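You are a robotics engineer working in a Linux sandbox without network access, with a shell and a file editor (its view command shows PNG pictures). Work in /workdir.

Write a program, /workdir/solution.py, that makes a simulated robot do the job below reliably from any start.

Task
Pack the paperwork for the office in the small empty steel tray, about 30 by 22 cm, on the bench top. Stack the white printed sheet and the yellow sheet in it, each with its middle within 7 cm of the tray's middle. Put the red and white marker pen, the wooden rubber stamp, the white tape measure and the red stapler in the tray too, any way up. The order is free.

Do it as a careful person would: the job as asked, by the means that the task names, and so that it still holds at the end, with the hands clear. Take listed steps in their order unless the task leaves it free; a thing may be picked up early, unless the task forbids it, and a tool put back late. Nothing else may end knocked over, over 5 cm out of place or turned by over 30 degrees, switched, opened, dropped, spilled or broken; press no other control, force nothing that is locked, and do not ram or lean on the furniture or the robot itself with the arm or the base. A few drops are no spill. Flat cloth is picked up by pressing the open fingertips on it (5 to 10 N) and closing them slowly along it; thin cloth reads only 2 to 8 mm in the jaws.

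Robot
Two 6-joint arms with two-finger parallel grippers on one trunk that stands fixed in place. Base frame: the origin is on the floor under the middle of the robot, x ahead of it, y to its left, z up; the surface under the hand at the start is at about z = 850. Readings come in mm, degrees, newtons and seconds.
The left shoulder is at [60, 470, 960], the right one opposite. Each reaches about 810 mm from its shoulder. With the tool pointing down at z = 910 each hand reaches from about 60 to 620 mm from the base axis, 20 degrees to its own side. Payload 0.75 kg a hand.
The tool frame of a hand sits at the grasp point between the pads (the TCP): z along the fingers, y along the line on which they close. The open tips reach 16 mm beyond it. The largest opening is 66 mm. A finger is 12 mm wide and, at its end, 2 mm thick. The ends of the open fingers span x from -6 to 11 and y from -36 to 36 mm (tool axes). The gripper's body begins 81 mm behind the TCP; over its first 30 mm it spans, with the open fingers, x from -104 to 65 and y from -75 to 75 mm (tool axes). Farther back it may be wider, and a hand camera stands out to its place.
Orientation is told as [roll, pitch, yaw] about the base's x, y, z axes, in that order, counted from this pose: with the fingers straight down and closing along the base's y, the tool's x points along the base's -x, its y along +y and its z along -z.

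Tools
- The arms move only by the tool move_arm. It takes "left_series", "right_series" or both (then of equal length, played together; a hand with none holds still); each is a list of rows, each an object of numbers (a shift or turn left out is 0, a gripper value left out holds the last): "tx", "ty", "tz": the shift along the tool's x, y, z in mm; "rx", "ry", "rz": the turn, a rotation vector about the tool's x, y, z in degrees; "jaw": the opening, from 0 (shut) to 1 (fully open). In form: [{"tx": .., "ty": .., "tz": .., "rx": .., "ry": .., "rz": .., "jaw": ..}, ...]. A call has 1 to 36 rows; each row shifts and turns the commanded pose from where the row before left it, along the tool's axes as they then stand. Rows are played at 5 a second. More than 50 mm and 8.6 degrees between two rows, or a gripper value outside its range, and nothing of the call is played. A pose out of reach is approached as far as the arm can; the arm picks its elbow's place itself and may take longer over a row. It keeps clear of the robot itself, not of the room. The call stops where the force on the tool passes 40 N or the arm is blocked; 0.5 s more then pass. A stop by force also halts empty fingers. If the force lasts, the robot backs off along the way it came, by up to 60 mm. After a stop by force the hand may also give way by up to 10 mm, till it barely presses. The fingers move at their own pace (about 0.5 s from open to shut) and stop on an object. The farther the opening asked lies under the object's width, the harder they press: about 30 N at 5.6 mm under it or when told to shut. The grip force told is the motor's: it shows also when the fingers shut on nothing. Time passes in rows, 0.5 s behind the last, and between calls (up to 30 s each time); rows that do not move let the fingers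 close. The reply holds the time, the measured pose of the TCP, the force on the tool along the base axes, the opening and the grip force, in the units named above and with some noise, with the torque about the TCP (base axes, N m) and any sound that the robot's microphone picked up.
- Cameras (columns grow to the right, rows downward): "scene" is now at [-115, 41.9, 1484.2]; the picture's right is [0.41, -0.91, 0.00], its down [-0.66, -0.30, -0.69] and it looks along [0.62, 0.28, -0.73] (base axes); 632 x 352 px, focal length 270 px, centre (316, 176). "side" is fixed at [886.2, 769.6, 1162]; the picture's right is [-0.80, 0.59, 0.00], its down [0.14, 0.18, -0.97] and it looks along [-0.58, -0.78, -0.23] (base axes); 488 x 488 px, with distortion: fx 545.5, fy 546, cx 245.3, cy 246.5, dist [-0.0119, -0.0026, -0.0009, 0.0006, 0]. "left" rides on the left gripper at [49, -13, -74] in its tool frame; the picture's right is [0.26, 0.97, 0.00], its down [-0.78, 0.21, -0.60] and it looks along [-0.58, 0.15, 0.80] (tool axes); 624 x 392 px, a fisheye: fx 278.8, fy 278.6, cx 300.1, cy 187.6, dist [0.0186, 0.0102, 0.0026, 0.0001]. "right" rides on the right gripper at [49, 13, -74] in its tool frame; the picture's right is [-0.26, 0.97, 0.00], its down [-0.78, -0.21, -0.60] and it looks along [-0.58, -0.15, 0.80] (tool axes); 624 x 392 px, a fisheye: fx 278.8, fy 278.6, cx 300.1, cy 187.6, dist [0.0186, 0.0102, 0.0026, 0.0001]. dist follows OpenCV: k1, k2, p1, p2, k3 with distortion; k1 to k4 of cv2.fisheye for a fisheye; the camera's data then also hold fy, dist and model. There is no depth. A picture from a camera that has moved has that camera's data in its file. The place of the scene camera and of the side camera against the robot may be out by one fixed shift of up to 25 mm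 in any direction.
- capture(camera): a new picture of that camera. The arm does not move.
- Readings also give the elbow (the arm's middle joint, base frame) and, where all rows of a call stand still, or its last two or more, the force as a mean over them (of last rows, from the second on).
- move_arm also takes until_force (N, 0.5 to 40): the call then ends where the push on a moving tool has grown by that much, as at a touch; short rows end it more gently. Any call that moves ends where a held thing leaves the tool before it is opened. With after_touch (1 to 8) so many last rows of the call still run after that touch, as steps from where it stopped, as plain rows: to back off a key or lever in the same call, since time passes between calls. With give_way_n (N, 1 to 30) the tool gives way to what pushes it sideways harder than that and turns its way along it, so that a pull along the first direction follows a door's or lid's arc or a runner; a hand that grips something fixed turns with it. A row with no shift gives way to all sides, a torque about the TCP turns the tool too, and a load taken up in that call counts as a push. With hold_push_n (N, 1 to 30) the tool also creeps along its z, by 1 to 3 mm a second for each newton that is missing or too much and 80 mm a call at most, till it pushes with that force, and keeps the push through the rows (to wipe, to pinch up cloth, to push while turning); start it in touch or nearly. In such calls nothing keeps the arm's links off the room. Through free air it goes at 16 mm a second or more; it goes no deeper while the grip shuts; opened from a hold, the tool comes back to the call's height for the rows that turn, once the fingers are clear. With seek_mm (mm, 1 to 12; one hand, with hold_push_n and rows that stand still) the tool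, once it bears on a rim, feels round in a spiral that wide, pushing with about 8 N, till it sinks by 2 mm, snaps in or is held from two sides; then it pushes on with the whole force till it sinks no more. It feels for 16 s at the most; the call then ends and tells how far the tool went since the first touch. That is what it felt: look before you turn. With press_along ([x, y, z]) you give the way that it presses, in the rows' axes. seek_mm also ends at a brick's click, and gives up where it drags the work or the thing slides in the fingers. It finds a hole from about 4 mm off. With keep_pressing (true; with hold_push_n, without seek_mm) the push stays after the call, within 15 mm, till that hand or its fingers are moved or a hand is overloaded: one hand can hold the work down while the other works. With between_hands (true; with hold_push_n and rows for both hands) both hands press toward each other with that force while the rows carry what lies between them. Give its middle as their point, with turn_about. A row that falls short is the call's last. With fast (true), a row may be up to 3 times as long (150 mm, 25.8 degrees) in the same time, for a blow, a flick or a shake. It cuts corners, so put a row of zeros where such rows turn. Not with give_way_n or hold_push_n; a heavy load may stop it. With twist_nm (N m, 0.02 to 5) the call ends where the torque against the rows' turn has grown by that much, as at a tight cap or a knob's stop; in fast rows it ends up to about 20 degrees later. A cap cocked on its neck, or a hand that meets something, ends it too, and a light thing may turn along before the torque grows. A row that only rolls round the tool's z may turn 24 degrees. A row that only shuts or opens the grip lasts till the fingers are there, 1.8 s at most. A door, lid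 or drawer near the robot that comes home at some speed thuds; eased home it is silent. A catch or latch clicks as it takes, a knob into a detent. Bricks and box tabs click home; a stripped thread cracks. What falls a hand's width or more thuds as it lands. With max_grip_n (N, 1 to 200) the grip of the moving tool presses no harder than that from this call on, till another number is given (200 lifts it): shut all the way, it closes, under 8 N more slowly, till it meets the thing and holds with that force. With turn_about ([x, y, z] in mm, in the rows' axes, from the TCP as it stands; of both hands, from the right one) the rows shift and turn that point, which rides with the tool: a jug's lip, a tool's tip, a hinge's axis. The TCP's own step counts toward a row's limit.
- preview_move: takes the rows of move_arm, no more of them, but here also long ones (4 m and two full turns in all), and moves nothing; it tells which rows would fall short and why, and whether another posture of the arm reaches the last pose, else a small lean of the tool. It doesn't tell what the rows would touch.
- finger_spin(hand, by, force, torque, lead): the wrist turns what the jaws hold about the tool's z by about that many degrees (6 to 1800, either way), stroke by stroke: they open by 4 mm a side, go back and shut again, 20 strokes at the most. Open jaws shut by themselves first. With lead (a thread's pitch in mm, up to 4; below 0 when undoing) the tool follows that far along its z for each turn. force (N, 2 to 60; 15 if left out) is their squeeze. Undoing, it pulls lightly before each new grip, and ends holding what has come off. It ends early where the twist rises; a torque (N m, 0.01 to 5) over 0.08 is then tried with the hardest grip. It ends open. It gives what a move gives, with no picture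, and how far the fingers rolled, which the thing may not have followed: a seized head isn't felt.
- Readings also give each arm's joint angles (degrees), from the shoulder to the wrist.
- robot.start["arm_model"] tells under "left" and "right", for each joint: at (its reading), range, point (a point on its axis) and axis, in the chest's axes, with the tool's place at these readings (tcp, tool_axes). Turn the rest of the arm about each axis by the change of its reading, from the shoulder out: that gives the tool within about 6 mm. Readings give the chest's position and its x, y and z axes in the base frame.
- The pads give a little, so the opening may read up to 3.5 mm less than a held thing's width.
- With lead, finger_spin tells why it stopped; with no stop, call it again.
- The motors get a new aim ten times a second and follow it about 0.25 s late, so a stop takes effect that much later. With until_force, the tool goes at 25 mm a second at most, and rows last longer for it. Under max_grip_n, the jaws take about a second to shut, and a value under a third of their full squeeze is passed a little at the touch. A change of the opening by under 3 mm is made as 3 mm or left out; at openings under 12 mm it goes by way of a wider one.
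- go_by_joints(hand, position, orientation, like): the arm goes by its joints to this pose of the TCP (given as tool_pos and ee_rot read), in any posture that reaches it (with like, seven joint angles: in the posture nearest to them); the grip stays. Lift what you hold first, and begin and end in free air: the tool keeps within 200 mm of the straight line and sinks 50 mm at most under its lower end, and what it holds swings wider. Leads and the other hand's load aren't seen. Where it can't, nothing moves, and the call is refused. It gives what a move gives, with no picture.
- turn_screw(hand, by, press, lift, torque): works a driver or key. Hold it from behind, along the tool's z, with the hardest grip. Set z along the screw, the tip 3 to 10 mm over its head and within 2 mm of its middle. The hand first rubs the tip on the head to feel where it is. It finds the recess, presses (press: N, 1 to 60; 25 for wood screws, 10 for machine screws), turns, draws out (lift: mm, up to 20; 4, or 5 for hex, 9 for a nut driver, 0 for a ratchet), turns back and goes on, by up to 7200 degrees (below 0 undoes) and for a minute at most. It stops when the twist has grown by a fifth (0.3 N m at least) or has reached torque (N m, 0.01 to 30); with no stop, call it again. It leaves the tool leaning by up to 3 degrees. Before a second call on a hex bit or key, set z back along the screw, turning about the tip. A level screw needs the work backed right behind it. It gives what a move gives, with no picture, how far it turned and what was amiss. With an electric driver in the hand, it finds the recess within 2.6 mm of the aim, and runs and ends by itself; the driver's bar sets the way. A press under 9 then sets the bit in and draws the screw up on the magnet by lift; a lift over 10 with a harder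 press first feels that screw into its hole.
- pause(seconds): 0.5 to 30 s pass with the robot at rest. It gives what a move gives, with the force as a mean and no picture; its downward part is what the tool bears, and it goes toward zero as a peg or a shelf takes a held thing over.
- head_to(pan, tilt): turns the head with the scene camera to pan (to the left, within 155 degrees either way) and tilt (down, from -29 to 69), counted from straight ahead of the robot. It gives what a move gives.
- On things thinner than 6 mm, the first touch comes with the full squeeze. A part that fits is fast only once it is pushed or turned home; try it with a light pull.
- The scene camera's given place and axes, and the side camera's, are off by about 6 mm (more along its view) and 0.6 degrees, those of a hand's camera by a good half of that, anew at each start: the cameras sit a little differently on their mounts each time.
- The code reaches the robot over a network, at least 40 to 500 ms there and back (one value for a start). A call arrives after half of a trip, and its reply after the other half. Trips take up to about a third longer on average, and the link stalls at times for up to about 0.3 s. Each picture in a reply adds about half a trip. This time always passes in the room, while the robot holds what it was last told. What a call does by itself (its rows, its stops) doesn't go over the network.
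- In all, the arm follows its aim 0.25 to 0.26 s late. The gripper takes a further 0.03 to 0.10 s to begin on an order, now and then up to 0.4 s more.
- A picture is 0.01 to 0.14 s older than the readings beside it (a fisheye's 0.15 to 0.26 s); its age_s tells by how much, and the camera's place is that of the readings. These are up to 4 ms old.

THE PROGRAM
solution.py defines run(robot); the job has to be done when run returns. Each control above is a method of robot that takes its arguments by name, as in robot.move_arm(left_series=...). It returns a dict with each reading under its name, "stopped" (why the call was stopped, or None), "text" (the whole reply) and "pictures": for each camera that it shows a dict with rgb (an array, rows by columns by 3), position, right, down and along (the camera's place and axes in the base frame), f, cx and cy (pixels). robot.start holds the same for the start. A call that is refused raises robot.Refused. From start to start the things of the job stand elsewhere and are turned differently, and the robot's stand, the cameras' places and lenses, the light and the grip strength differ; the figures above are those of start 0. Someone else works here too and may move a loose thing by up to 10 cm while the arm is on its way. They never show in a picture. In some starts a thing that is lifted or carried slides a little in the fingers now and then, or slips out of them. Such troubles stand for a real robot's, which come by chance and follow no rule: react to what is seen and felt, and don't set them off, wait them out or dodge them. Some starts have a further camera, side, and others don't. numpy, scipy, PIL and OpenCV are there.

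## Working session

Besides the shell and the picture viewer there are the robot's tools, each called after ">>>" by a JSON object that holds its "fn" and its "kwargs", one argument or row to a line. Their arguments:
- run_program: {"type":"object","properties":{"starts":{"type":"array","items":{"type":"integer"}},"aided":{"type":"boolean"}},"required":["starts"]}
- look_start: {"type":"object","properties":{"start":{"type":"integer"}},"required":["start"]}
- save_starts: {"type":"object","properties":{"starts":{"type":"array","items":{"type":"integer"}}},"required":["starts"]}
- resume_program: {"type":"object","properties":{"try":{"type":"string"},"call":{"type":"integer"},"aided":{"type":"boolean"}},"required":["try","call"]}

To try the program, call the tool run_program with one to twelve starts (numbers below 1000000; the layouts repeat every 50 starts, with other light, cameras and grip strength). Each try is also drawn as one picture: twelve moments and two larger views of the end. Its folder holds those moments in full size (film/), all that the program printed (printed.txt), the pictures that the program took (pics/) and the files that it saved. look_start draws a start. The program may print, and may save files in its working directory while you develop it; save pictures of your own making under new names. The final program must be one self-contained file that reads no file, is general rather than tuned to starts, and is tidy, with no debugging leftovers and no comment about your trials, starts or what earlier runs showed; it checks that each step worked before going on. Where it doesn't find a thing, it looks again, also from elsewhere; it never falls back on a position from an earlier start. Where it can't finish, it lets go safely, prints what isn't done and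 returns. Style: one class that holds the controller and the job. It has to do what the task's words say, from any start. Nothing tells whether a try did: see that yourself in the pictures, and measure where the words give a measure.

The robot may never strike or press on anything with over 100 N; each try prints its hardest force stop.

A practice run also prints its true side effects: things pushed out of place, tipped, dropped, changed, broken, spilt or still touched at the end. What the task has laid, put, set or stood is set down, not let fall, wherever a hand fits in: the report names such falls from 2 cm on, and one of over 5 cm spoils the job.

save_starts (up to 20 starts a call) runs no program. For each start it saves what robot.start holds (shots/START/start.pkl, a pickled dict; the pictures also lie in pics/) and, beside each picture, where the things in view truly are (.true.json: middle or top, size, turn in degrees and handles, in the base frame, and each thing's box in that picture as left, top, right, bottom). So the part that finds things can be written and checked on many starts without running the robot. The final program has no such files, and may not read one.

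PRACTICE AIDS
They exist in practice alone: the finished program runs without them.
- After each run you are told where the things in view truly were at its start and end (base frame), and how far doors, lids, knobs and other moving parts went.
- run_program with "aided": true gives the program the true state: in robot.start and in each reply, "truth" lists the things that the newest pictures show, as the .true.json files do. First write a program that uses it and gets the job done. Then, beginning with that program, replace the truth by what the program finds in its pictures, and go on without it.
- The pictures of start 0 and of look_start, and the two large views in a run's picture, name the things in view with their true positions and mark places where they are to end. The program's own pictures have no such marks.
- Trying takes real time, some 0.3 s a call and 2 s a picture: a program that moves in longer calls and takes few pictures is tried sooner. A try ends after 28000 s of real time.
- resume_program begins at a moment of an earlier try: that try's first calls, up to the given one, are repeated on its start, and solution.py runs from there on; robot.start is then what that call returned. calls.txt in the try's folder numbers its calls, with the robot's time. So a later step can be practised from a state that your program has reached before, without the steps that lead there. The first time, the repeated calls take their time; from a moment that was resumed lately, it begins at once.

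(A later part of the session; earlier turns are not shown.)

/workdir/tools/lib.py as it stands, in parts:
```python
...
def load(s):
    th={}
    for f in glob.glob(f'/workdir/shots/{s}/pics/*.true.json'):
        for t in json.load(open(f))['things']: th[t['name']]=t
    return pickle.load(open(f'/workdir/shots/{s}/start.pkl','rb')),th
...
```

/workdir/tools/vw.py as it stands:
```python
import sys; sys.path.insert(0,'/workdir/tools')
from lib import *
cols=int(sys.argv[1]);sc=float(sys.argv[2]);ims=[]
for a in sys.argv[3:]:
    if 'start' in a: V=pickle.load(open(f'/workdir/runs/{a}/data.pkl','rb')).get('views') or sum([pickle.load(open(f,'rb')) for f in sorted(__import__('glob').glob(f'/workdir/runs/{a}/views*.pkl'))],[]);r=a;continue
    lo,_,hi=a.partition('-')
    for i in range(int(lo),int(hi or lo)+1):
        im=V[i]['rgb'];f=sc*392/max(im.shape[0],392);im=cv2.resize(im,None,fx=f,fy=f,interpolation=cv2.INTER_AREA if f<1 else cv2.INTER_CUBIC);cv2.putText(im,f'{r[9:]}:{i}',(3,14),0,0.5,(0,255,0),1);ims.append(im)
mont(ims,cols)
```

```bash
cd /workdir && cat > tools/sheets2.py <<'E'
import sys,glob,pickle,re,numpy as np
N={'W':'cube test sheet','Y':'delivery note'}
for r in sorted(x for a in sys.argv[1:] for x in glob.glob(a)):
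    try:
        V=sum([pickle.load(open(f,'rb')) for f in sorted(glob.glob(r+'/views*.pkl'))],[]);L=open(r+'/log.txt').read()
        def st(i,k):
            T=V[i]['truth'];t=T[N[k]];d=np.subtract(t['centre'],T['sample tray']['centre'])[:2]
            return f"{k}({d[0]:3.0f},{d[1]:3.0f}) o{t['lies_open']*100:3.0f} h{t['top_z']-853:3.0f}"
        at=lambda n:int(re.search(r' v(\d+)\] (NO)?PLAN '+n,L)[1])
        pl=lambda n:re.sub(r' +',' ',re.search(r'PLAN '+n+r' sheet (\w+ \[[^]]*\])',L)[1])
        a,b=at('yellow'),at('tape')
        T=V[a]['truth']['sample tray']
        print(r[5:8],r[14:],'tray',np.round(T['centre'][:2]).astype(int),pl('white'),st(a,'W'),'|',pl('yellow'),st(b,'W'),st(b,'Y'))
    except Exception as e: print(r,'x',type(e).__name__)
E
python3 tools/sheets2.py 'runs/02[5-9]*' 'runs/03[3456]*' | cut -c1-170 | head -60
```

```text
025 26 tray [390 150] left [25 0 0] W( 24, -1) o 91 h 23 | left [0 0 0] W( 53,  6) o 92 h 23 Y(  8,  0) o 87 h 63
025 27 tray [440 100] right [30 0 0] W( -2,-18) o 92 h 29 | left [0 0 0] W(  5,-13) o 95 h 42 Y( 13,  4) o 93 h 55
025 28 tray [390 100] right [25 0 0] W(  5, -6) o 99 h 16 | left [0 0 0] W( 34, -4) o100 h 17 Y( 18,  1) o 96 h 42
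025 29 tray [390 100] right [-25 0 0] W(-11, -6) o 93 h 44 | left [0 0 0] W(  1, -6) o 98 h 28 Y( 11,  1) o 98 h 28
025 30 tray [440 150] left [35 0 0] W( 18,  9) o 97 h 32 | left [0 0 0] W( 37,  9) o 98 h 33 Y( 16,  2) o 95 h 42
025 31 tray [390 200] left [10 0 0] W( -1, -3) o 91 h 19 | left [0 0 0] W(  0, -5) o 95 h 21 Y( -1, -1) o 89 h 30
026 32 tray [390 200] left [10 0 0] W( 14,  1) o100 h 11 | left [0 0 0] W( 38,  2) o100 h 10 Y( 19,  1) o 96 h 48
026 33 tray [390 150] left [25 0 0] W(  5,  2) o 92 h 49 | left [0 0 0] W(-10,  0) o 98 h 30 Y(-13,  1) o 96 h 36
026 34 tray [390 150] left [25 0 0] W( -5, -1) o 87 h 65 | left [0 0 0] W(-20, -6) o 96 h 39 Y( -5, -3) o 97 h 37
026 35 tray [390 150] left [25 0 0] W(  9,  2) o 97 h 23 | left [0 0 0] W( -1,  0) o 98 h 30 Y( -8, -2) o 95 h 50
026 36 tray [390 200] left [10 0 0] W( 14,  0) o 97 h 19 | left [0 0 0] W( 41,  2) o 97 h 28 Y( 18,  1) o 97 h 26
026 37 tray [390 100] right [25 0 0] W(  2, -8) o 97 h 17 | left [0 0 0] W( -1,-10) o 99 h 23 Y( -5,  1) o 98 h 31
027 50 tray [390 200] left [-10 0 0] W(  9, -1) o 92 h 48 | left [0 0 0] W( 25, -3) o 98 h 38 Y( 13,  0) o 96 h 44
027 51 tray [390 200] left [10 0 0] W(  2, -3) o 90 h 21 | left [0 0 0] W(  3,-10) o 99 h 14 Y(-38, 21) o 92 h 25
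027 54 tray [390 100] right [25 0 0] W(  2, -6) o100 h 15 | left [0 0 0] W( 24, -6) o100 h 12 Y( 13, -1) o 96 h 42
027 55 tray [440 150] left [-35 0 0] W( 18,-10) o 98 h 26 | left [0 0 0] W( 39,-11) o 98 h 26 Y( 18,  2) o 96 h 39
027 57 tray [390 150] left [25 0 0] W(  2,  2) o 97 h 37 | left [0 0 0] W( 27,  3) o 98 h 26 Y( 24,  4) o 95 h 36
027 59 tray [390 150] left [25 0 0] W( -5,  1) o 87 h 67 | left [0 0 0] W( 13,  3) o 97 h 31 Y( 13, -1) o 98 h 37
028 52 tray [390 200] left [10 0 0] W(  9,  3) o 96 h 37 | left [0 0 0] W( 36,  3) o 97 h 35 Y( 17,  1) o 94 h 56
028 53 tray [390 150] left [25 0 0] W( -4,  0) o 89 h 25 | left [0 0 0] W(-23, -7) o 90 h 22 Y(  0,  4) o 89 h 48
028 56 tray [390 150] left [25 0 0] W(  8,  3) o 90 h 60 | left [0 0 0] W(  0,  4) o 97 h 33 Y(-11, -1) o 97 h 30
028 58 tray [471 103] right [35 0 0] W(-14,-21) o 96 h 16 | left [0 0 0] W(-37,-26) o100 h 15 Y(-13,  0) o 95 h 49
028 60 tray [440 150] left [35 0 0] W( 12,  0) o 89 h 51 | left [0 0 0] W( 38, -2) o 92 h 43 Y( 14,  5) o 87 h 78
028 63 tray [390  50] right [-15 0 0] W(  5, -9) o 90 h 54 | left [0 0 0] W( 31,-10) o 99 h 26 Y( 18,  1) o 95 h 25
029 58 tray [471 103] right [35 0 0] W(-12,-22) o 94 h 26 | left [0 0 0] W(-29,-25) o 94 h 38 Y( -7,  5) o 96 h 50
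029 61 tray [399  94] right [-25 0 0] W( -1, -6) o 93 h 49 | left [0 0 0] W( 22, -6) o 96 h 49 Y( 17,  3) o 95 h 50
029 62 tray [440 200] left [20 0 0] W( 15,  0) o 94 h 33 | left [0 0 0] W( 41,  2) o 92 h 54 Y( 16,  1) o 97 h 49
029 64 tray [390 200] left [10 0 0] W( 12, -2) o 97 h 36 | left [0 0 0] W(  9,  1) o 96 h 47 Y( -5,  1) o 96 h 43
029 65 tray [390 100] right [25 0 0] W( -1, -9) o 97 h 30 | left [0 0 0] W( 21,-13) o 98 h 25 Y( 15, -1) o 97 h 35
029 67 tray [344  51] right [-5 0 0] W( -2, -6) o 90 h 48 | left [0 0 0] W( 20, -4) o100 h 14 Y( 18,  2) o 98 h 18
033 62 tray [440 200] left [20 0 0] W( 12,  2) o 95 h 39 | left [0 0 0] W( 38,  7) o 97 h 39 Y( 16,  3) o 96 h 41
033 66 tray [440 150] left [35 0 0] W( 17, -1) o 88 h 44 | left [0 0 0] W( 15, -5) o 91 h 31 Y( -7,  4) o 91 h 34
033 68 tray [390 150] left [25 0 0] W( -2,  2) o 90 h 25 | left [0 0 0] W(-14,  3) o 91 h 23 Y(  6,  4) o 86 h 49
033 69 tray [390 200] left [10 0 0] W( 12, -2) o 97 h 35 | left [0 0 0] W( 43,  1) o100 h 13 Y( 20,  0) o 95 h 52
033 70 tray [390 150] left [25 0 0] W(-10,  2) o 96 h 30 | left [0 0 0] W( -1,  2) o 98 h 28 Y( 11, -2) o 97 h 32
033 71 tray [443 192] left [20 0 0] W(  0,  0) o 90 h 21 | left [0 0 0] W( -4, -1) o 99 h 14 Y( -4,  3) o 91 h 26
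034 72 tray [426 140] left [-30 0 0] W( 13,-12) o 98 h 17 | left [0 0 0] W( 42,-11) o 98 h 16 Y( 20, -2) o 94 h 30
034 73 tray [440 200] left [20 0 0] W( 20,  4) o 98 h 27 | left [0 0 0] W( 45, 10) o 98 h 28 Y( 13,  0) o 95 h 43
034 74 tray [390 150] left [25 0 0] W( -6,  6) o 92 h 20 | left [0 0 0] W(-16,  8) o 92 h 19 Y( -1,  3) o 90 h 30
034 75 tray [390  50] right [-15 0 0] W( -2,  5) o 92 h 46 | left [0 0 0] W( 27,  9) o 99 h 27 Y( 17,  5) o 97 h 28
034 76 tray [390 150] left [25 0 0] W( -3,  2) o 91 h 26 | left [0 0 0] W(-30,  1) o 91 h 22 Y( -9,  0) o 86 h 70
034 77 tray [440 100] right [30 0 0] W( -6,-18) o 93 h 29 | left [0 0 0] W(-36,-16) o 94 h 29 Y( -2,  4) o 73 h 95
035 78 tray [390 100] right [25 0 0] W(  9,-11) o 94 h 20 | left [0 0 0] W( 44,-11) o 98 h 17 Y( 20, -1) o 92 h 46
035 79 tray [390 100] right [-25 0 0] W( -7, -4) o 97 h 25 | left [0 0 0] W( 16,  1) o 98 h 31 Y( 16,  4) o 98 h 29
035 80 tray [440 150] left [35 0 0] W( 19,  7) o 87 h 46 | left [0 0 0] W( 55, 10) o 88 h 56 Y( 20,  1) o 94 h 39
035 81 tray [390 200] left [10 0 0] W( -4,  5) o 88 h 47 | left [0 0 0] W(-10,  2) o 96 h 29 Y( -1,  1) o 89 h 36
035 82 tray [390 200] left [10 0 0] W( 17, -1) o 95 h 38 | left [0 0 0] W( 12, -5) o 93 h 56 Y( -4, -1) o 88 h 60
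035 83 tray [390 150] left [25 0 0] W(  0,  2) o 83 h 74 | left [0 0 0] W(  0,  2) o 97 h 35 Y(  4, -3) o 97 h 40
036 80 tray [440 150] left [35 0 0] W( 56, 12) o 47 h 30 | left [0 0 0] W( 93, 15) o 48 h 29 Y( 10, -1) o 90 h 37
036 82 tray [390 200] left [10 0 0] W(  0,  0) o 89 h 24 | left [0 0 0] W( -3, -3) o 91 h 17 Y( -2, -2) o 92 h 33
036 84 tray [390 150] left [25 0 0] W( -2,  2) o 89 h 27 | left [0 0 0] W(-32, -1) o 90 h 24 Y(-15, -2) o 88 h 46
036 85 tray [390 150] left [25 0 0] W( -2,  2) o 89 h 27 | left [0 0 0] W(-31, -2) o 90 h 23 Y(-14, -1) o 92 h 42
036 86 tray [390 200] left [10 0 0] W(  6, -1) o 88 h 25 | left [0 0 0] W( 29,  5) o 98 h 14 Y( 17, -1) o 92 h 31
036 87 tray [390 100] right [25 0 0] W( -9, -5) o 91 h 21 | left [0 0 0] W(-40, -8) o 96 h 17 Y(-19,  0) o 90 h 28
```

```bash
cd /workdir && python3 tools/vw.py 2 1 036_start80 29 30 31 33 && python3 - <<'E'
import pickle,glob
for r in ('runs/036_start80','runs/035_start80'):
    V=sum([pickle.load(open(f,'rb')) for f in sorted(glob.glob(r+'/views*.pkl'))],[])
    for i in range(29,36):
        T=V[i]['truth']
        print(i,{k:{a:T[k][a] for a in ('centre','lies_open','top_z') if a in T[k]} for k in ('cube test sheet',) if k in T})
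print(V[31]['truth']['cube test sheet'])
E
ls runs/036_start80/pics | wc -l; sed -n 70,86p runs/036_start80/calls.txt | cut -c1-160
```

```text
29 {'cube test sheet': {'centre': [410.0, -90.0, 850.0], 'lies_open': 1.0, 'top_z': 851.0}}
30 {'cube test sheet': {'centre': [459.0, 160.0, 976.0], 'lies_open': 0.26, 'top_z': 1026.0}}
31 {'cube test sheet': {'centre': [496.0, 162.0, 861.0], 'lies_open': 0.47, 'top_z': 883.0}}
32 {'cube test sheet': {'centre': [496.0, 162.0, 861.0], 'lies_open': 0.47, 'top_z': 883.0}}
33 {'cube test sheet': {'centre': [496.0, 162.0, 861.0], 'lies_open': 0.47, 'top_z': 883.0}}
34 {'cube test sheet': {'centre': [533.0, 165.0, 861.0], 'lies_open': 0.48, 'top_z': 882.0}}
35 {'cube test sheet': {'centre': [533.0, 165.0, 861.0], 'lies_open': 0.48, 'top_z': 882.0}}
29 {'cube test sheet': {'centre': [410.0, -90.0, 850.0], 'lies_open': 1.0, 'top_z': 851.0}}
30 {'cube test sheet': {'centre': [446.0, 157.0, 990.0], 'lies_open': 0.59, 'top_z': 1032.0}}
31 {'cube test sheet': {'centre': [459.0, 157.0, 870.0], 'lies_open': 0.87, 'top_z': 899.0}}
32 {'cube test sheet': {'centre': [459.0, 157.0, 870.0], 'lies_open': 0.87, 'top_z': 899.0}}
33 {'cube test sheet': {'centre': [459.0, 157.0, 870.0], 'lies_open': 0.87, 'top_z': 899.0}}
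34 {'cube test sheet': {'centre': [495.0, 160.0, 868.0], 'lies_open': 0.88, 'top_z': 909.0}}
35 {'cube test sheet': {'centre': [495.0, 160.0, 868.0], 'lies_open': 0.88, 'top_z': 909.0}}
{'name': 'cube test sheet', 'centre': [459.0, 157.0, 870.0], 'corners': [[544.0, 84.0, 888.0], [545.0, 231.0, 899.0], [360.0, 226.0, 874.0], [372.0, 81.0, 896.0]], 'top_z': 899.0, 'own_corners': [[544.0, 84.0, 888.0], [545.0, 231.0, 899.0], [360.0, 226.0, 874.0], [372.0, 81.0, 896.0]], 'lies_open': 0.87}
116
70 164.1 s move_arm
71 165.6 s move_arm
72 168.7 s move_arm
73 170.2 s move_arm
74 173.9 s move_arm
75 182.2 s move_arm
76 186.4 s move_arm
77 186.8 s capture
78 190.7 s move_arm
79 192.9 s move_arm
80 194.7 s move_arm
81 197.4 s move_arm
82 200.9 s move_arm
83 202.3 s move_arm
84 202.8 s capture
85 209.7 s move_arm
86 210.9 s go_by_joints
```

View /workdir/view/m.png

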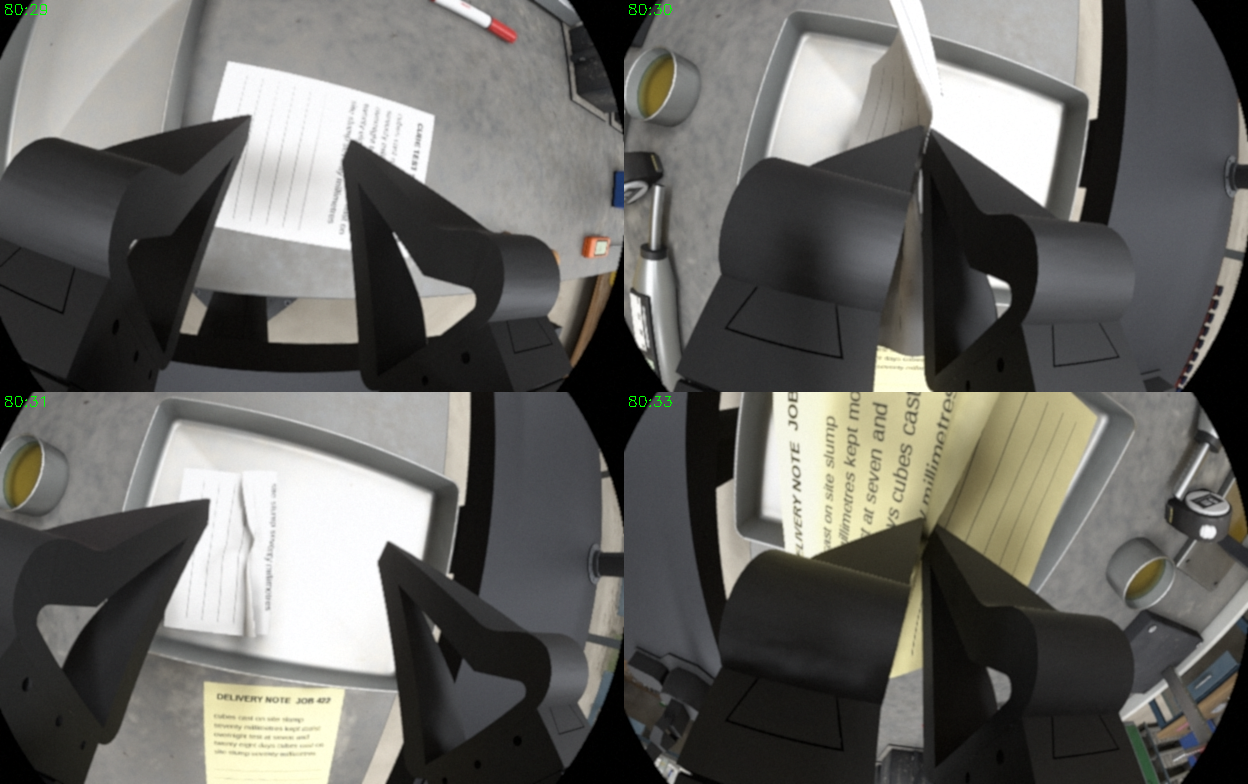

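```bash
cd /workdir && cat > tools/sheets3.py <<'E'
import sys,glob,pickle,re,numpy as np
N={'white':'cube test sheet','yellow':'delivery note'}
for r in sorted(x for a in sys.argv[1:] for x in glob.glob(a)):
    try:
        V=sum([pickle.load(open(f,'rb')) for f in sorted(glob.glob(r+'/views*.pkl'))],[]);L=open(r+'/log.txt').read()
        out=[]
        for n in N:
            S=L[L.index('PLAN '+n):]
            pl=re.sub(r' +',' ',re.search(r'sheet (\w+ \[ *-?\d+)',S)[1])
            h=re.search(r'v(\d+)\] held True.* w ([\d.]+) ([\d.]+)',S)
            dn=re.search(r'down True.*err \[([^]]*)\]',S)[1].split()[2]
            i=int(h[1])+1
            t=V[i]['truth'][N[n]]
            c=np.array(t['own_corners'])
            out.append(f"{pl:11s} dz{dn:>5} w{h[2]} g{h[3]} o{t['lies_open']*100:3.0f} drop {np.sort(t['top_z']-c[:,2]).round().astype(int)}")
        print(r[5:8],r[14:],' | '.join(out))
    except Exception as e: print(r,'x',type(e).__name__,e)
E
python3 tools/sheets3.py 'runs/02[5-9]*' 'runs/03[3456]*' | cut -c1-170 | head -60
```

```text
025 26 left [25    dz -0.5 w1.7 g13.6 o 61 drop [ 46  67  95 109] | left [0     dz  0.3 w1.7 g13.6 o 67 drop [63 67 81 82]
025 27 right [30   dz  0.6 w1.5 g32.6 o 75 drop [  0  69  83 102] | left [0     dz   1. w1.5 g32.8 o 59 drop [71 76 84 89]
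025 28 right [25   dz  0.9 w1.6 g27.0 o 69 drop [65 65 76 78] | left [0     dz  1.6 w1.6 g12.4 o 69 drop [61 63 74 82]
025 29 right [-25  dz  0.5 w1.5 g32.8 o 65 drop [45 65 85 91] | left [0     dz  0.4 w1.5 g33.1 o 59 drop [70 77 86 88]
025 30 left [35    dz  2.2 w1.5 g7.8 o 61 drop [ 27  64 104 106] | left [0     dz   0. w1.5 g19.4 o 66 drop [59 69 79 86]
025 31 left [10    dz  0.1 w1.5 g14.5 o 65 drop [63 75 78 85] | left [0     dz -0.1 w1.5 g16.0 o 64 drop [67 71 82 85]
026 32 left [10    dz   1. w1.8 g7.7 o 57 drop [72 81 87 93] | left [0     dz -0.6 w1.4 g15.4 o 68 drop [57 67 77 81]
026 33 left [25    dz -0.7 w1.4 g29.9 o 61 drop [ 30  70  97 104] | left [0     dz  0.7 w1.4 g30.3 o 79 drop [25 54 61 71]
026 34 left [25    dz   0. w1.4 g32.1 o 53 drop [ 66  81  91 103] | left [0     dz  0.7 w1.4 g31.7 o 53 drop [77 85 91 93]
026 35 left [25    dz  2.8 w1.4 g25.0 o 69 drop [41 57 86 95] | left [0     dz  1.7 w1.7 g10.2 o 85 drop [ 8 38 44 69]
026 36 left [10    dz  0.3 w1.4 g22.2 o 74 drop [ 6 39 71 81] | left [0     dz  0.2 w1.6 g21.3 o 79 drop [23 54 55 74]
026 37 right [25   dz  0.4 w1.6 g13.9 o 75 drop [10 55 63 70] | left [0     dz -0.6 w1.6 g13.6 o 77 drop [33 58 60 74]
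027 50 left [-10   dz -0.6 w1.6 g24.2 o 63 drop [60 75 80 94] | left [0     dz  0.7 w1.5 g21.2 o 67 drop [58 67 81 82]
027 51 left [10    dz -0.1 w1.7 g16.4 o 61 drop [68 72 83 90] | left [0     dz -0.4 w1.7 g16.9 o 66 drop [58 70 78 86]
027 54 right [25   dz  0.2 w1.7 g12.6 o 69 drop [60 68 74 78] | left [0     dz  1.2 w1.7 g7.7 o 58 drop [71 77 88 92]
027 55 left [-35   dz  0.8 w1.4 g32.5 o 80 drop [32 49 82 82] | left [0     dz  0.1 w1.6 g16.0 o 75 drop [49 57 66 70]
027 57 left [25    dz  0.9 w1.6 g9.0 o 51 drop [ 62  76 105 111] | left [0     dz -0.9 w1.9 g9.9 o 76 drop [55 73 76 90]
027 59 left [25    dz -1.3 w1.6 g20.3 o 53 drop [ 59  77  96 107] | left [0     dz -0.2 w1.6 g20.3 o 72 drop [57 58 73 73]
028 52 left [10    dz -0.1 w1.6 g32.9 o 61 drop [53 77 92 93] | left [0     dz  0.4 w1.6 g17.2 o 64 drop [68 72 82 85]
028 53 left [25    dz -0.4 w1.5 g33.5 o 61 drop [ 61  75  78 103] | left [0     dz  0.2 w1.5 g21.3 o 63 drop [67 69 83 87]
028 56 left [25    dz -1.5 w1.7 g19.1 o 59 drop [65 81 81 95] | left [0     dz  1.5 w1.5 g33.0 o 61 drop [74 78 84 86]
028 58 right [35   dz  0.5 w1.8 g8.2 o 59 drop [75 82 83 88] | left [0     dz -0.2 w1.5 g27.3 o 81 drop [21 47 53 66]
028 60 left [35    dz -0.5 w1.6 g33.3 o 73 drop [ 38  38  93 101] | left [0     dz  0.5 w1.6 g32.8 o 73 drop [54 59 66 71]
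028 63 right [-15  dz  0.6 w1.4 g33.3 o 68 drop [29 61 77 89] | left [0     dz -0.1 w1.4 g33.0 o 73 drop [50 58 65 71]
029 58 right [35   dz  0.1 w1.5 g15.1 o 77 drop [ 0 52 72 90] | left [0     dz -0.6 w1.8 g9.4 o 78 drop [22 51 69 76]
029 61 right [-25  dz   1. w1.5 g15.4 o 69 drop [13 60 76 89] | left [0     dz   0. w1.5 g29.9 o 60 drop [72 74 86 88]
029 62 left [20    dz  1.6 w1.5 g28.6 o 63 drop [32 78 82 93] | left [0     dz   0. w1.5 g16.3 o 62 drop [72 74 81 86]
029 64 left [10    dz  1.8 w1.4 g31.9 o 55 drop [71 79 86 96] | left [0     dz   0. w1.4 g31.9 o 67 drop [63 68 80 81]
029 65 right [25   dz  0.8 w1.6 g15.5 o 78 drop [ 7 42 71 82] | left [0     dz  0.5 w1.6 g24.3 o 65 drop [66 66 84 85]
029 67 right [-5   dz -0.2 w1.5 g20.6 o 62 drop [68 72 86 88] | left [0     dz  0.2 w1.4 g26.4 o 66 drop [65 69 81 82]
033 62 left [20    dz  1.3 w1.5 g29.5 o 55 drop [64 84 85 98] | left [0     dz -0.2 w1.5 g10.5 o 62 drop [73 74 84 85]
033 66 left [35    dz   1. w1.6 g27.5 o 55 drop [64 73 87 94] | left [0     dz -0.1 w1.3 g26.6 o 59 drop [74 75 86 87]
033 68 left [25    dz -0.1 w1.4 g33.1 o 67 drop [38 54 89 98] | left [0     dz -0.1 w1.4 g32.9 o 61 drop [69 74 86 90]
033 69 left [10    dz -1.4 w1.5 g17.3 o 61 drop [71 77 84 93] | left [0     dz  0.3 w1.6 g13.7 o 82 drop [ 5 44 46 74]
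033 70 left [25    dz  -1. w1.6 g28.9 o 67 drop [37 65 80 99] | left [0     dz  0.1 w1.6 g18.6 o 72 drop [52 63 68 76]
033 71 left [20    dz -1.3 w1.6 g33.1 o 68 drop [61 63 74 86] | left [0     dz  0.2 w1.6 g32.4 o 67 drop [57 68 78 81]
034 72 left [-30   dz -1.7 w1.7 g17.2 o 73 drop [25 51 81 89] | left [0     dz  0.9 w1.7 g20.2 o 68 drop [60 66 78 81]
034 73 left [20    dz  1.2 w1.6 g10.7 o 82 drop [59 62 63 70] | left [0     dz -0.5 w1.4 g29.0 o 59 drop [75 76 87 88]
034 74 left [25    dz -0.3 w1.5 g13.7 o 52 drop [ 66  74 100 108] | left [0     dz -0.3 w1.5 g13.5 o 64 drop [64 75 79 86]
034 75 right [-15  dz  0.1 w1.6 g27.0 o 63 drop [49 78 81 89] | left [0     dz  0.3 w1.6 g16.2 o 74 drop [21 53 71 81]
034 76 left [25    dz  0.5 w1.5 g32.5 o 65 drop [29 65 87 98] | left [0     dz   1. w1.5 g20.7 o 66 drop [61 68 81 84]
034 77 right [30   dz  0.6 w1.5 g33.1 o 75 drop [ 0 17 82 83] | left [0     dz  -0. w1.4 g32.7 o 66 drop [35 74 81 86]
035 78 right [25   dz  0.8 w1.6 g25.1 o 69 drop [61 68 75 76] | left [0     dz  0.9 w1.2 g25.0 o 68 drop [60 63 79 79]
035 79 right [-25  dz   1. w1.4 g27.8 o 60 drop [72 74 85 91] | left [0     dz  0.5 w1.7 g7.6 o 56 drop [79 82 89 89]
035 80 left [35    dz  3.3 w1.5 g28.9 o 59 drop [ 46  83  89 100] | left [0     dz -0.2 w1.5 g29.0 o 73 drop [55 58 68 72]
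035 81 left [10    dz -0.6 w1.6 g21.7 o 79 drop [40 58 74 78] | left [0     dz  0.4 w1.6 g12.8 o 77 drop [48 48 65 66]
035 82 left [10    dz  0.4 w1.5 g32.8 o 60 drop [41 77 85 96] | left [0     dz -0.4 w1.5 g33.1 o 69 drop [57 64 74 85]
035 83 left [25    dz -1.7 w1.6 g21.0 o 62 drop [ 24  70  91 103] | left [0     dz  0.8 w1.6 g13.5 o 73 drop [53 61 67 76]
036 80 left [35    dz  2.9 w1.5 g18.9 o 26 drop [ 56  89 114 119] | left [0     dz -0.3 w1.5 g28.6 o 76 drop [48 51 65 67]
036 82 left [10    dz  0.4 w1.5 g32.6 o 58 drop [59 81 84 95] | left [0     dz  1.7 w1.5 g24.5 o 65 drop [66 73 80 87]
036 84 left [25    dz  0.2 w1.6 g26.0 o 58 drop [67 78 86 99] | left [0     dz  0.7 w1.6 g15.0 o 68 drop [60 65 79 81]
036 85 left [25    dz  2.7 w1.6 g20.5 o 68 drop [ 26  36  82 102] | left [0     dz -0.2 w1.9 g6.3 o 79 drop [49 62 66 74]
036 86 left [10    dz  0.3 w1.4 g33.2 o 64 drop [  0  72  95 107] | left [0     dz  0.3 w1.4 g33.5 o 82 drop [29 33 56 59]
036 87 right [25   dz  0.3 w1.6 g22.2 o 68 drop [58 69 73 84] | left [0     dz  0.5 w1.6 g21.9 o 63 drop [69 69 86 89]
```

```bash
cd /workdir; ls exp tools
```

```text
exp:
faults.py
relA.py
x2.py
x3.py
x4.py
x5.py
x6.py

tools:
ba.py
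base.py
build.sh
cache.py
calib.py
devtail.py
dry.py
dry2.py
ed.py
ev.sh
evalfind.py
evoff.py
evsheet.py
fault.py
job.py
lag.py
lg.sh
lib.py
lint.py
mism.py
mkcache.py
mkres.py
mont.py
off.py
par.sh
pm.py
res.py
reslog.py
sheets.py
sheets2.py
sheets3.py
truth.py
vw.py
```

```bash
cd /workdir && ls runs/036_start80/film runs/036_start80/pics | tr '\n' ' ' | cut -c1-1500; python3 tools/vw.py 1 2 036_start80 30 && cp view/m.png view/a.png && python3 tools/vw.py 1 2 035_start80 30 && python3 - <<'E'
from PIL import Image
a=Image.open('/workdir/view/a.png');b=Image.open('/workdir/view/m.png')
m=Image.new('RGB',(1400,784));m.paste(a.crop((280,0,980,784)),(0,0));m.paste(b.crop((280,0,980,784)),(700,0));m.save('/workdir/view/m.png')
import pickle,glob
for r in ('runs/036_start80','runs/035_start80'):
    V=sum([pickle.load(open(f,'rb')) for f in sorted(glob.glob(r+'/views*.pkl'))],[])
    for i in (29,30,31): print(V[i]['truth']['cube test sheet']['own_corners'])
E
```

```text
runs/036_start80/film: 00_0s.png 01_16s.png 02_46s.png 03_65s.png 04_86s.png 05_106s.png 06_169s.png 07_210s.png 08_261s.png 09_312s.png 10_398s.png 11_457s.png  runs/036_start80/pics: 000_left.json 000_left.png 000_right.json 000_right.png 000_scene.json 000_scene.png 000_side.json 000_side.png 007_scene.json 007_scene.png 009_left.json 009_left.png 012_left.json 012_left.png 014_left.json 014_left.png 017_left.json 017_left.png 019_left.json 019_left.png 022_left.json 022_left.png 024_left.json 024_left.png 027_left.json 027_left.png 029_left.json 029_left.png 032_left.json 032_left.png 035_left.json 035_left.png 037_left.json 037_left.png 040_left.json 040_left.png 042_left.json 042_left.png 046_right.json 046_right.png 049_right.json 049_right.png 051_right.json 051_right.png 054_right.json 054_right.png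 056_right.json 056_right.png 059_right.json 059_right.png 061_right.json 061_right.png 064_right.json 064_right.png 066_right.json 066_right.png 069_right.json 069_right.png 072_right.json 072_right.png 074_right.json 074_right.png 076_right.json 076_right.png 079_right.json 079_right.png 086_left.json 086_left.png 097_left.json 097_left.png 105_left.json 105_left.png 110_left.json 110_left.png 119_left.json 119_left.png 127_left.json 127_left.png 132_left.json 132_left.png 137_left.json 137_left.png 145_left.json 145_left.png 152_left.json 152_left.png 154_left.json 154_left.png 157_left.json 157_left.png 159_left.json 159_left.png 165_right.json 165_right.png 170_right.
[[493.0, 8.0, 850.0], [345.0, 21.0, 850.0], [327.0, -188.0, 850.0], [475.0, -201.0, 850.0]]
[[492.0, 99.0, 937.0], [501.0, 243.0, 970.0], [434.0, 226.0, 907.0], [463.0, 82.0, 912.0]]
[[555.0, 96.0, 862.0], [540.0, 242.0, 865.0], [523.0, 241.0, 855.0], [546.0, 95.0, 854.0]]
[[493.0, 8.0, 850.0], [345.0, 21.0, 850.0], [327.0, -188.0, 850.0], [475.0, -201.0, 850.0]]
[[500.0, 95.0, 949.0], [516.0, 237.0, 986.0], [382.0, 220.0, 932.0], [398.0, 74.0, 943.0]]
[[544.0, 84.0, 888.0], [545.0, 231.0, 899.0], [360.0, 226.0, 874.0], [372.0, 81.0, 896.0]]
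```

View /workdir/view/m.png

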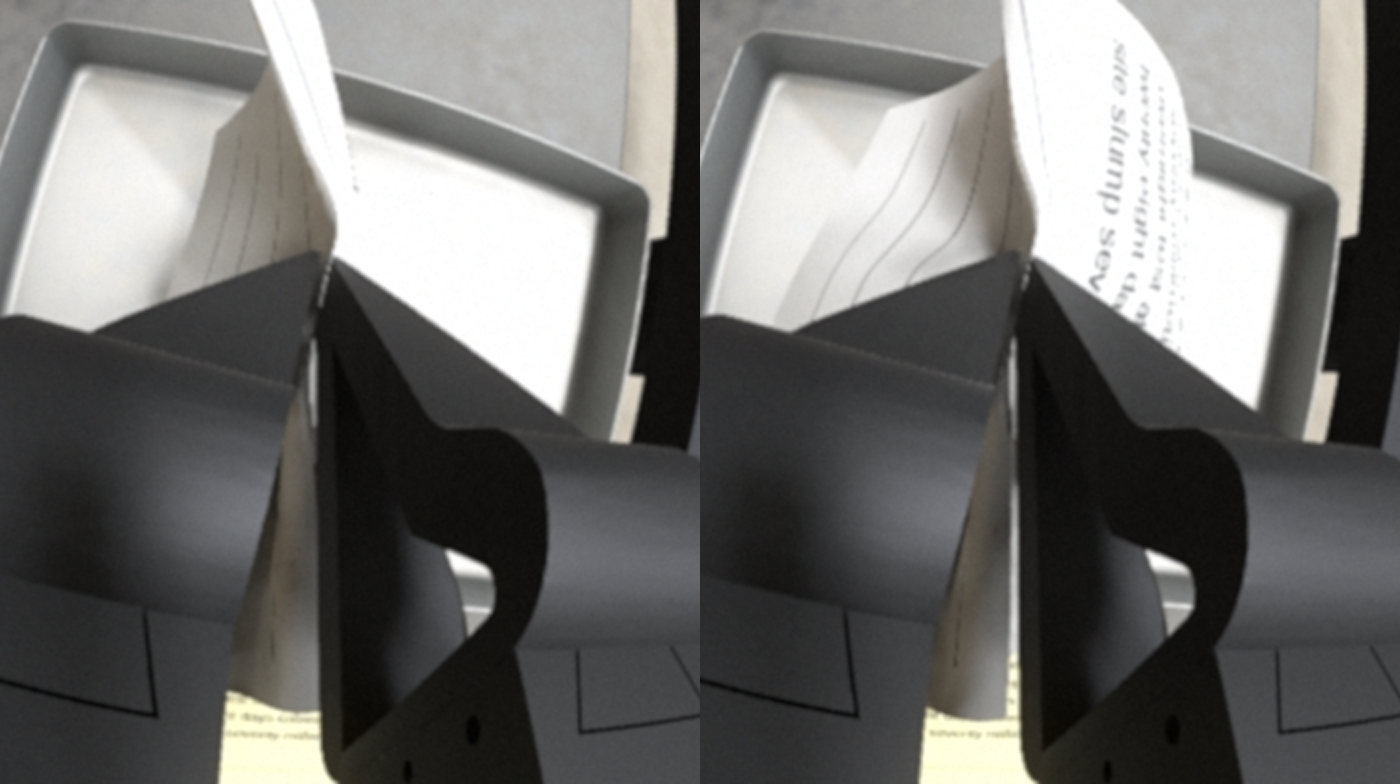

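```bash
cd /workdir && cat > tools/sheets4.py <<'E'
"""for each carried sheet: how far each half's end stands out from the pinch (along the closing line), and how far it hangs"""
import sys,glob,pickle,re,numpy as np
N={'white':'cube test sheet','yellow':'delivery note'}
A=[]
for r in sorted(x for a in sys.argv[1:] for x in glob.glob(a)):
    try:
        V=sum([pickle.load(open(f,'rb')) for f in sorted(glob.glob(r+'/views*.pkl'))],[]);L=open(r+'/log.txt').read()
        out=[]
        for n in N:
            S=L[L.index('PLAN '+n):]
            pl=re.sub(r' +',' ',re.search(r'sheet (\w+ \[ *-?\d+)',S)[1])
            h=re.search(r'v(\d+)\] held True',S)
            p=np.array(re.search(r'down True \w+ at \[([^]]*)\]',S[h.end():])[1].split(),float)
            c=np.array(V[int(h[1])+1]['truth'][N[n]]['own_corners'])
            c0=np.array(V[int(h[1])]['truth'][N[n]]['own_corners'])
            pairs=[(0,1),(2,3)] if np.linalg.norm(c0[0]-c0[1])<170 else [(1,2),(3,0)]
            e=sorted([c[list(q)].mean(0)-p for q in pairs],key=lambda v:v[0])
            A.append((min(-e[0][0],e[1][0]),r[5:],n,pl,round(-e[0][0]),round(e[1][0]),round(e[0][2]+p[2]-850),round(e[1][2]+p[2]-850),round(c[:,2].min()-850)))
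    except Exception as e: print(r,'x',type(e).__name__,e)
A.sort()
for a in A[:14]: print(a[1:])
print(np.percentile([a[0] for a in A],[0,5,25,50,75,100]).round(), 'lowest', np.percentile([a[-1] for a in A],[0,5,25,50,75,100]))
E
python3 tools/sheets4.py 'runs/02[5-9]*' 'runs/03[3456]*' | cut -c1-170 | head -60
```

```text
('036_start80', 'white', 'left [35', 9, 39, 60, 104, 57)
('028_start63', 'white', 'right [-15', 106, 31, 129, 91, 85)
('034_start75', 'white', 'right [-15', 95, 33, 106, 88, 82)
('025_start29', 'white', 'right [-25', 97, 34, 121, 88, 85)
('028_start58', 'white', 'right [35', 84, 34, 94, 88, 85)
('033_start66', 'white', 'left [35', 78, 37, 96, 104, 86)
('028_start56', 'white', 'left [25', 40, 80, 99, 84, 77)
('036_start87', 'white', 'right [25', 98, 41, 112, 96, 91)
('033_start62', 'white', 'left [20', 42, 69, 81, 98, 74)
('035_start79', 'white', 'right [-25', 77, 42, 94, 96, 84)
('027_start50', 'white', 'left [-10', 79, 46, 106, 87, 80)
('035_start82', 'white', 'left [10', 47, 77, 82, 114, 77)
('029_start67', 'white', 'right [-5', 79, 47, 98, 97, 88)
('027_start57', 'white', 'left [25', 47, 54, 103, 64, 61)
[ 9. 38. 53. 60. 69. 84.] lowest [ 57.  69.  81.  87.  97. 135.]
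```

```bash
cd /workdir && sed -n 1,95p src/20_camera.py; sed -n 1,110p src/30_find.py
```

```text
    # ------------------------------------------------------------------ cameras

    @staticmethod
    def picture_axes(picture):
        return Rotation.from_matrix(np.array([picture["right"], picture["down"], picture["along"]]).T).as_matrix()

    def look(self, camera):
        """Takes a picture and returns it as a view with its calibrated camera pose."""
        picture = self.robot.capture(camera=camera)["pictures"][camera]
        view = SimpleNamespace(
            camera=camera, rgb=np.ascontiguousarray(picture["rgb"], np.uint8),
            focal=np.array([picture["f"], picture.get("fy", picture["f"])]),
            centre=np.array([picture["cx"], picture["cy"]]) - PIXEL_SHIFT,
            fisheye=picture["dist"] if picture.get("model") == "fisheye" else None,
            given=(np.array(picture["position"], float), self.picture_axes(picture)),
            joints=self.read_joints(camera) if camera in HANDS else None)
        view.place, view.axes = self.camera_pose(view, self.offsets.get(camera), np.zeros(6))
        view.clear = self.clear_pixels(view, self.reply.get(camera + "_width"))
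        return view

    def camera_pose(self, view, offsets, slack):
        """Where a view was taken, given joint offsets (6), mount errors (6) and a slack of its own (6)."""
        place, axes = view.given
        if view.camera in HANDS:
            tool, tool_axes = self.forward(view.camera, view.joints + offsets[:6])
            mount, mount_axes = self.mount[view.camera]
            place, axes = tool + tool_axes @ mount, tool_axes @ mount_axes
        return place + axes @ (offsets[6:9] + slack[:3]), axes @ self.twist(offsets[9:] + slack[3:])

    @staticmethod
    def project(view, points):
        """Pixel coordinates of points."""
        local = (np.asarray(points, np.float32) - view.place.astype(np.float32)) @ view.axes.astype(np.float32)
        if view.fisheye is None:
            scale = 1 / np.maximum(local[..., 2], 1)
        else:
            radius = np.hypot(local[..., 0], local[..., 1]) + 1e-6
            angle = np.arctan2(radius, local[..., 2])
            square = angle * angle
            k1, k2, k3, k4 = map(float, view.fisheye)
            scale = angle * (1 + square * (k1 + square * (k2 + square * (k3 + square * k4)))) / radius
        return local[..., :2] * scale[..., None] * view.focal.astype(np.float32) + view.centre.astype(np.float32)

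    @staticmethod
    def sample(image, pixels):
        """The image's values at a two-dimensional array of pixel coordinates; zero outside."""
        return cv2.remap(image, np.ascontiguousarray(pixels, np.float32), None, cv2.INTER_LINEAR)

    @staticmethod
    def grid(height):
        """The cells of the map of the bench, as points at one height."""
        x, y = np.meshgrid(*(MAP_ORIGIN[k] + CELL * np.arange(MAP_SHAPE[k]) for k in range(2)), indexing="ij")
        return np.stack([x, y, np.full_like(x, height)], -1).astype(np.float32)

    def clear_pixels(self, view, opening):
        """The pixels that show neither the fingers nor the black corners of a fisheye picture."""
        clear = np.ones(view.rgb.shape[:2], np.uint8)
        if view.camera in HANDS:
            rows, columns = np.indices(clear.shape)
            clear *= np.hypot(columns - view.centre[0], rows - view.centre[1]) < 1.1 * view.focal[0]
            place, axes = self.forward(view.camera, view.joints + self.offsets[view.camera][:6])
            finger = np.r_[FINGER, FINGER[-4:] - (0, 0, 35)] + (0, opening / 2, 0)
            for side, first in product((1, -1), (0, 4, 8)):
                corners = finger[first:first + 8] * (1, side, 1)
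                outline = self.project(view, place + ((corners + corners[:, None]) / 2).reshape(-1, 3) @ axes.T)
                cv2.fillConvexPoly(clear, cv2.convexHull(outline.astype(np.int32)), 0)
        return cv2.erode(clear, np.ones((13, 13)))

    # ------------------------------------------------------------------ calibration

    def bench_texture(self, view):
        """The view laid on the bench top, with its contrast evened out, and where it is usable."""
        points = self.grid(BENCH)
        pixels, rays = self.project(view, points), points - view.place
        grey = np.log(cv2.cvtColor(view.rgb, cv2.COLOR_RGB2GRAY).astype(np.float32) + 8)
        grey = self.sample(cv2.GaussianBlur(grey, (0, 0), 0.6), pixels)
        band = cv2.GaussianBlur(grey, (0, 0), 1) - cv2.GaussianBlur(grey, (0, 0), 3)
        band /= np.sqrt(cv2.GaussianBlur(band * band, (0, 0), 4) + 1e-4)
        steep = np.hypot(rays[..., 0], rays[..., 1]) < -1.6 * rays[..., 2]
        usable = cv2.erode(self.sample(view.clear, pixels) * steep, np.ones((9, 9)))
        return band * usable, usable

    @staticmethod
    def match_patches(first, second, search, half=14, spacing=14):
        """Pairs of map cells at which two bench textures show the same spot."""
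        shared = cv2.erode(first[1] & second[1], np.ones((2 * half + 1, 2 * half + 1)), borderValue=0)
        padded = np.pad(second[0], search)
        pairs = []
        for i, j in np.argwhere(shared[::spacing, ::spacing]) * spacing:
            patch = first[0][i - half:i + half + 1, j - half:j + half + 1]
            area = padded[i - half:i + half + 2 * search + 1, j - half:j + half + 2 * search + 1]
            score = cv2.matchTemplate(area, patch, cv2.TM_CCOEFF_NORMED)
            u, v = np.unravel_index(score.argmax(), score.shape)
            peak = score[u, v]
            if peak < 0.55 or min(u, v) == 0 or max(u, v) == 2 * search:
    # ------------------------------------------------------------------ finding things

    def colours(self, view):
        """For each colour of the models, how strongly each pixel shows it, judged against the grey of the bench."""
        if not hasattr(view, "colours"):
            logs = np.log(view.rgb.astype(np.float32) + 8)
            pixels = self.project(view, self.grid(BENCH)[50:280:4, ::4])
            samples = self.sample(logs, pixels)[self.sample(view.clear, pixels) > 0]
            red, green, blue = cv2.split(logs - np.median(samples if len(samples) else logs[view.clear > 0], 0))
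            light, redness, yellowness = (red + green + blue) / 3, red - green, green - blue
            slope = ndimage.gaussian_gradient_magnitude(light, 0.8)
            view.light = cv2.GaussianBlur(light, (0, 0), 0.7)
            strokes = cv2.morphologyEx(view.light, cv2.MORPH_BLACKHAT, np.ones((5, 5)))
            strokes *= view.light + strokes > 0.15
            disc = cv2.getStructuringElement(cv2.MORPH_ELLIPSE, (25, 25))
            blocks = cv2.morphologyEx(cv2.morphologyEx(strokes, cv2.MORPH_CLOSE, disc), cv2.MORPH_OPEN, disc)
            strengths = {
                "ink": blocks / 0.02 - 0.8,
                "yellow": cv2.blur(yellowness, (3, 3)) / 0.25,
                "red": (redness - abs(yellowness) - 0.15) / 0.3,
                "wood": np.min([redness - 0.03, yellowness - 0.08, 0.42 - redness, 0.62 - yellowness], 0) / 0.08,
                "dark": (1 - np.tanh(light / 0.35 + 1)) / 2 - np.maximum(redness - 0.15, 0) / 0.2,
                "white": (light + 0.1) / 0.6,
                "edge": cv2.GaussianBlur(slope / (slope + 0.05), (0, 0), 1)}
            view.colours = {colour: np.uint8(255 * np.clip(value, 0, 1)) for colour, value in strengths.items()}
        return view.colours

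    @lru_cache(maxsize=None)
    def shape(self, kind, spacing=None):
        """A thing's parts as colours and surface points: so far apart, or else just enough for their outlines."""
        parts = []
        for colour, rounded, middle, half, pitch in PARTS[kind]:
            rounded = np.array([axis in rounded for axis in "xyz"])
            counts = 2 + 3 * rounded if spacing is None else 2 + np.int32(np.multiply(half, 2 / spacing))
            points = np.array(list(product(*(np.linspace(-1, 1, count) for count in counts))))
            points = points[abs(points).max(1) == 1]
            if rounded.any():
                ring = points[:, rounded]
                points[:, rounded] *= (abs(ring).max(1) / (np.linalg.norm(ring, axis=1) + 1e-9))[:, None]
            parts.append((colour, middle + (points * half) @ self.turn("y", pitch).T))
        return parts

    def outline(self, kind, spacing=None):
        return np.concatenate([points for _, points in self.shape(kind, spacing)])

    def surface(self, thing, spacing=None):
        return thing.place + self.outline(thing.kind, spacing) @ thing.axes.T

    def lay(self, kind, attitude, spot=(0, 0), yaw=0.0):
        """A thing resting on the bench with its middle over a spot."""
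        axes = self.turn("y", attitude[1]) @ self.turn("x", attitude[0])
        points = self.outline(kind) @ axes.T
        foot = np.r_[(points.min(0) + points.max(0))[:2] / 2, min(points[:, 2].min(), 0)]
        parts = [(colour, points @ axes.T - foot) for colour, points in self.shape(kind)]
        radius = np.linalg.norm((points - foot)[:, :2], axis=1).max()
        return SimpleNamespace(
            kind=kind, attitude=attitude, spot=np.array(spot, float), yaw=yaw, parts=parts, score=0.0,
            place=np.r_[spot, BENCH] - self.turn("z", yaw) @ foot, axes=self.turn("z", yaw) @ axes,
            level=max(parts[0][1][:, 2].mean(), parts[0][1][:, 2].max() - 8), radius=radius, halo=max(6, radius / 10))

    def patterns(self, thing, yaws, eye, cell):
        """How a thing looks from an eye at each yaw, as part numbers drawn on the plane at the thing's level."""
        outlines, depths = [], []
        for _, points in thing.parts:
            rays = points @ self.turn("z", -yaws) - eye
            outlines.append((eye + rays * (thing.level - eye[2]) / np.minimum(rays[..., 2:], -30))[..., :2] / cell)
            depths.append(np.linalg.norm(rays.mean(1), axis=1))
        half = int(max(abs(outline).max() for outline in outlines) + thing.halo / cell) + 1
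        drawings = np.zeros((len(yaws), 2 * half + 1, 2 * half + 1), np.uint8)
        for n, drawing in enumerate(drawings):
            for k in np.argsort([-depth[n] for depth in depths]):
                hull = cv2.convexHull(np.int32(16 * (outlines[k][n, :, ::-1] + half)))
                cv2.fillConvexPoly(drawing, hull, 1 + int(k), shift=4)
        return half, drawings

    @staticmethod
    def coloured(thing, drawings, colour):
        return np.array([False] + [part[0] == colour for part in thing.parts])[drawings]

    @staticmethod
    def contrast(image, mask, clear, halo):
        """For each shift of a mask, how clearly it stands out from its halo (up to 1); and how much is in sight."""
        reach = 2 * round(halo) + 1
        ring = (cv2.dilate(np.uint8(mask), np.ones((reach, reach))) > mask) & clear
        inside = mask & clear
        if not ring.any() or not inside.any():
            return 0.0, 0.0
        kernel, image = np.float32(inside / inside.sum() - ring / ring.sum()) / 2, np.float32(image) / 255
        step, mean, square = (cv2.matchTemplate(values, weights, cv2.TM_CCORR)
                              for values, weights in ((image, kernel), (image, abs(kernel)), (image ** 2, abs(kernel))))
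        return step / np.sqrt(square - mean ** 2 + 0.01), min(ring.sum(), inside.sum())

    def share_in_sight(self, view, thing):
        pixels = self.project(view, self.surface(thing, 20)[None])
        return self.sample(view.clear, pixels).mean()

    def fit(self, thing, views, yaws, search, cell, leash=np.inf):
        """The thing shifted and turned so that it matches the views best; a shift by the leash costs a full score."""
        yaws, steps = thing.yaw + np.array(yaws, float), round(search / cell)
        scores, weights = np.zeros((len(yaws), 2 * steps + 1, 2 * steps + 1)), np.full(len(yaws), 150 / cell ** 2)
        for view in views:
            half, drawings = self.patterns(thing, yaws, view.place - np.r_[thing.spot, BENCH], cell)
            cells = (np.moveaxis(np.indices([2 * (half + steps) + 1] * 2), 0, -1) - half - steps) * cell + thing.spot
            pixels = self.project(view, np.insert(cells, 2, BENCH + thing.level, axis=2))
            clear = self.sample(view.clear, pixels)
            for colour in dict(thing.parts):
                image = self.sample(self.colours(view)[colour], pixels) * clear
                for n, mask in enumerate(self.coloured(thing, drawings, colour)):
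                    score, weight = self.contrast(image, mask, clear[steps:-steps, steps:-steps] > 0, thing.halo / cell)
                    scores[n] += weight * score
```

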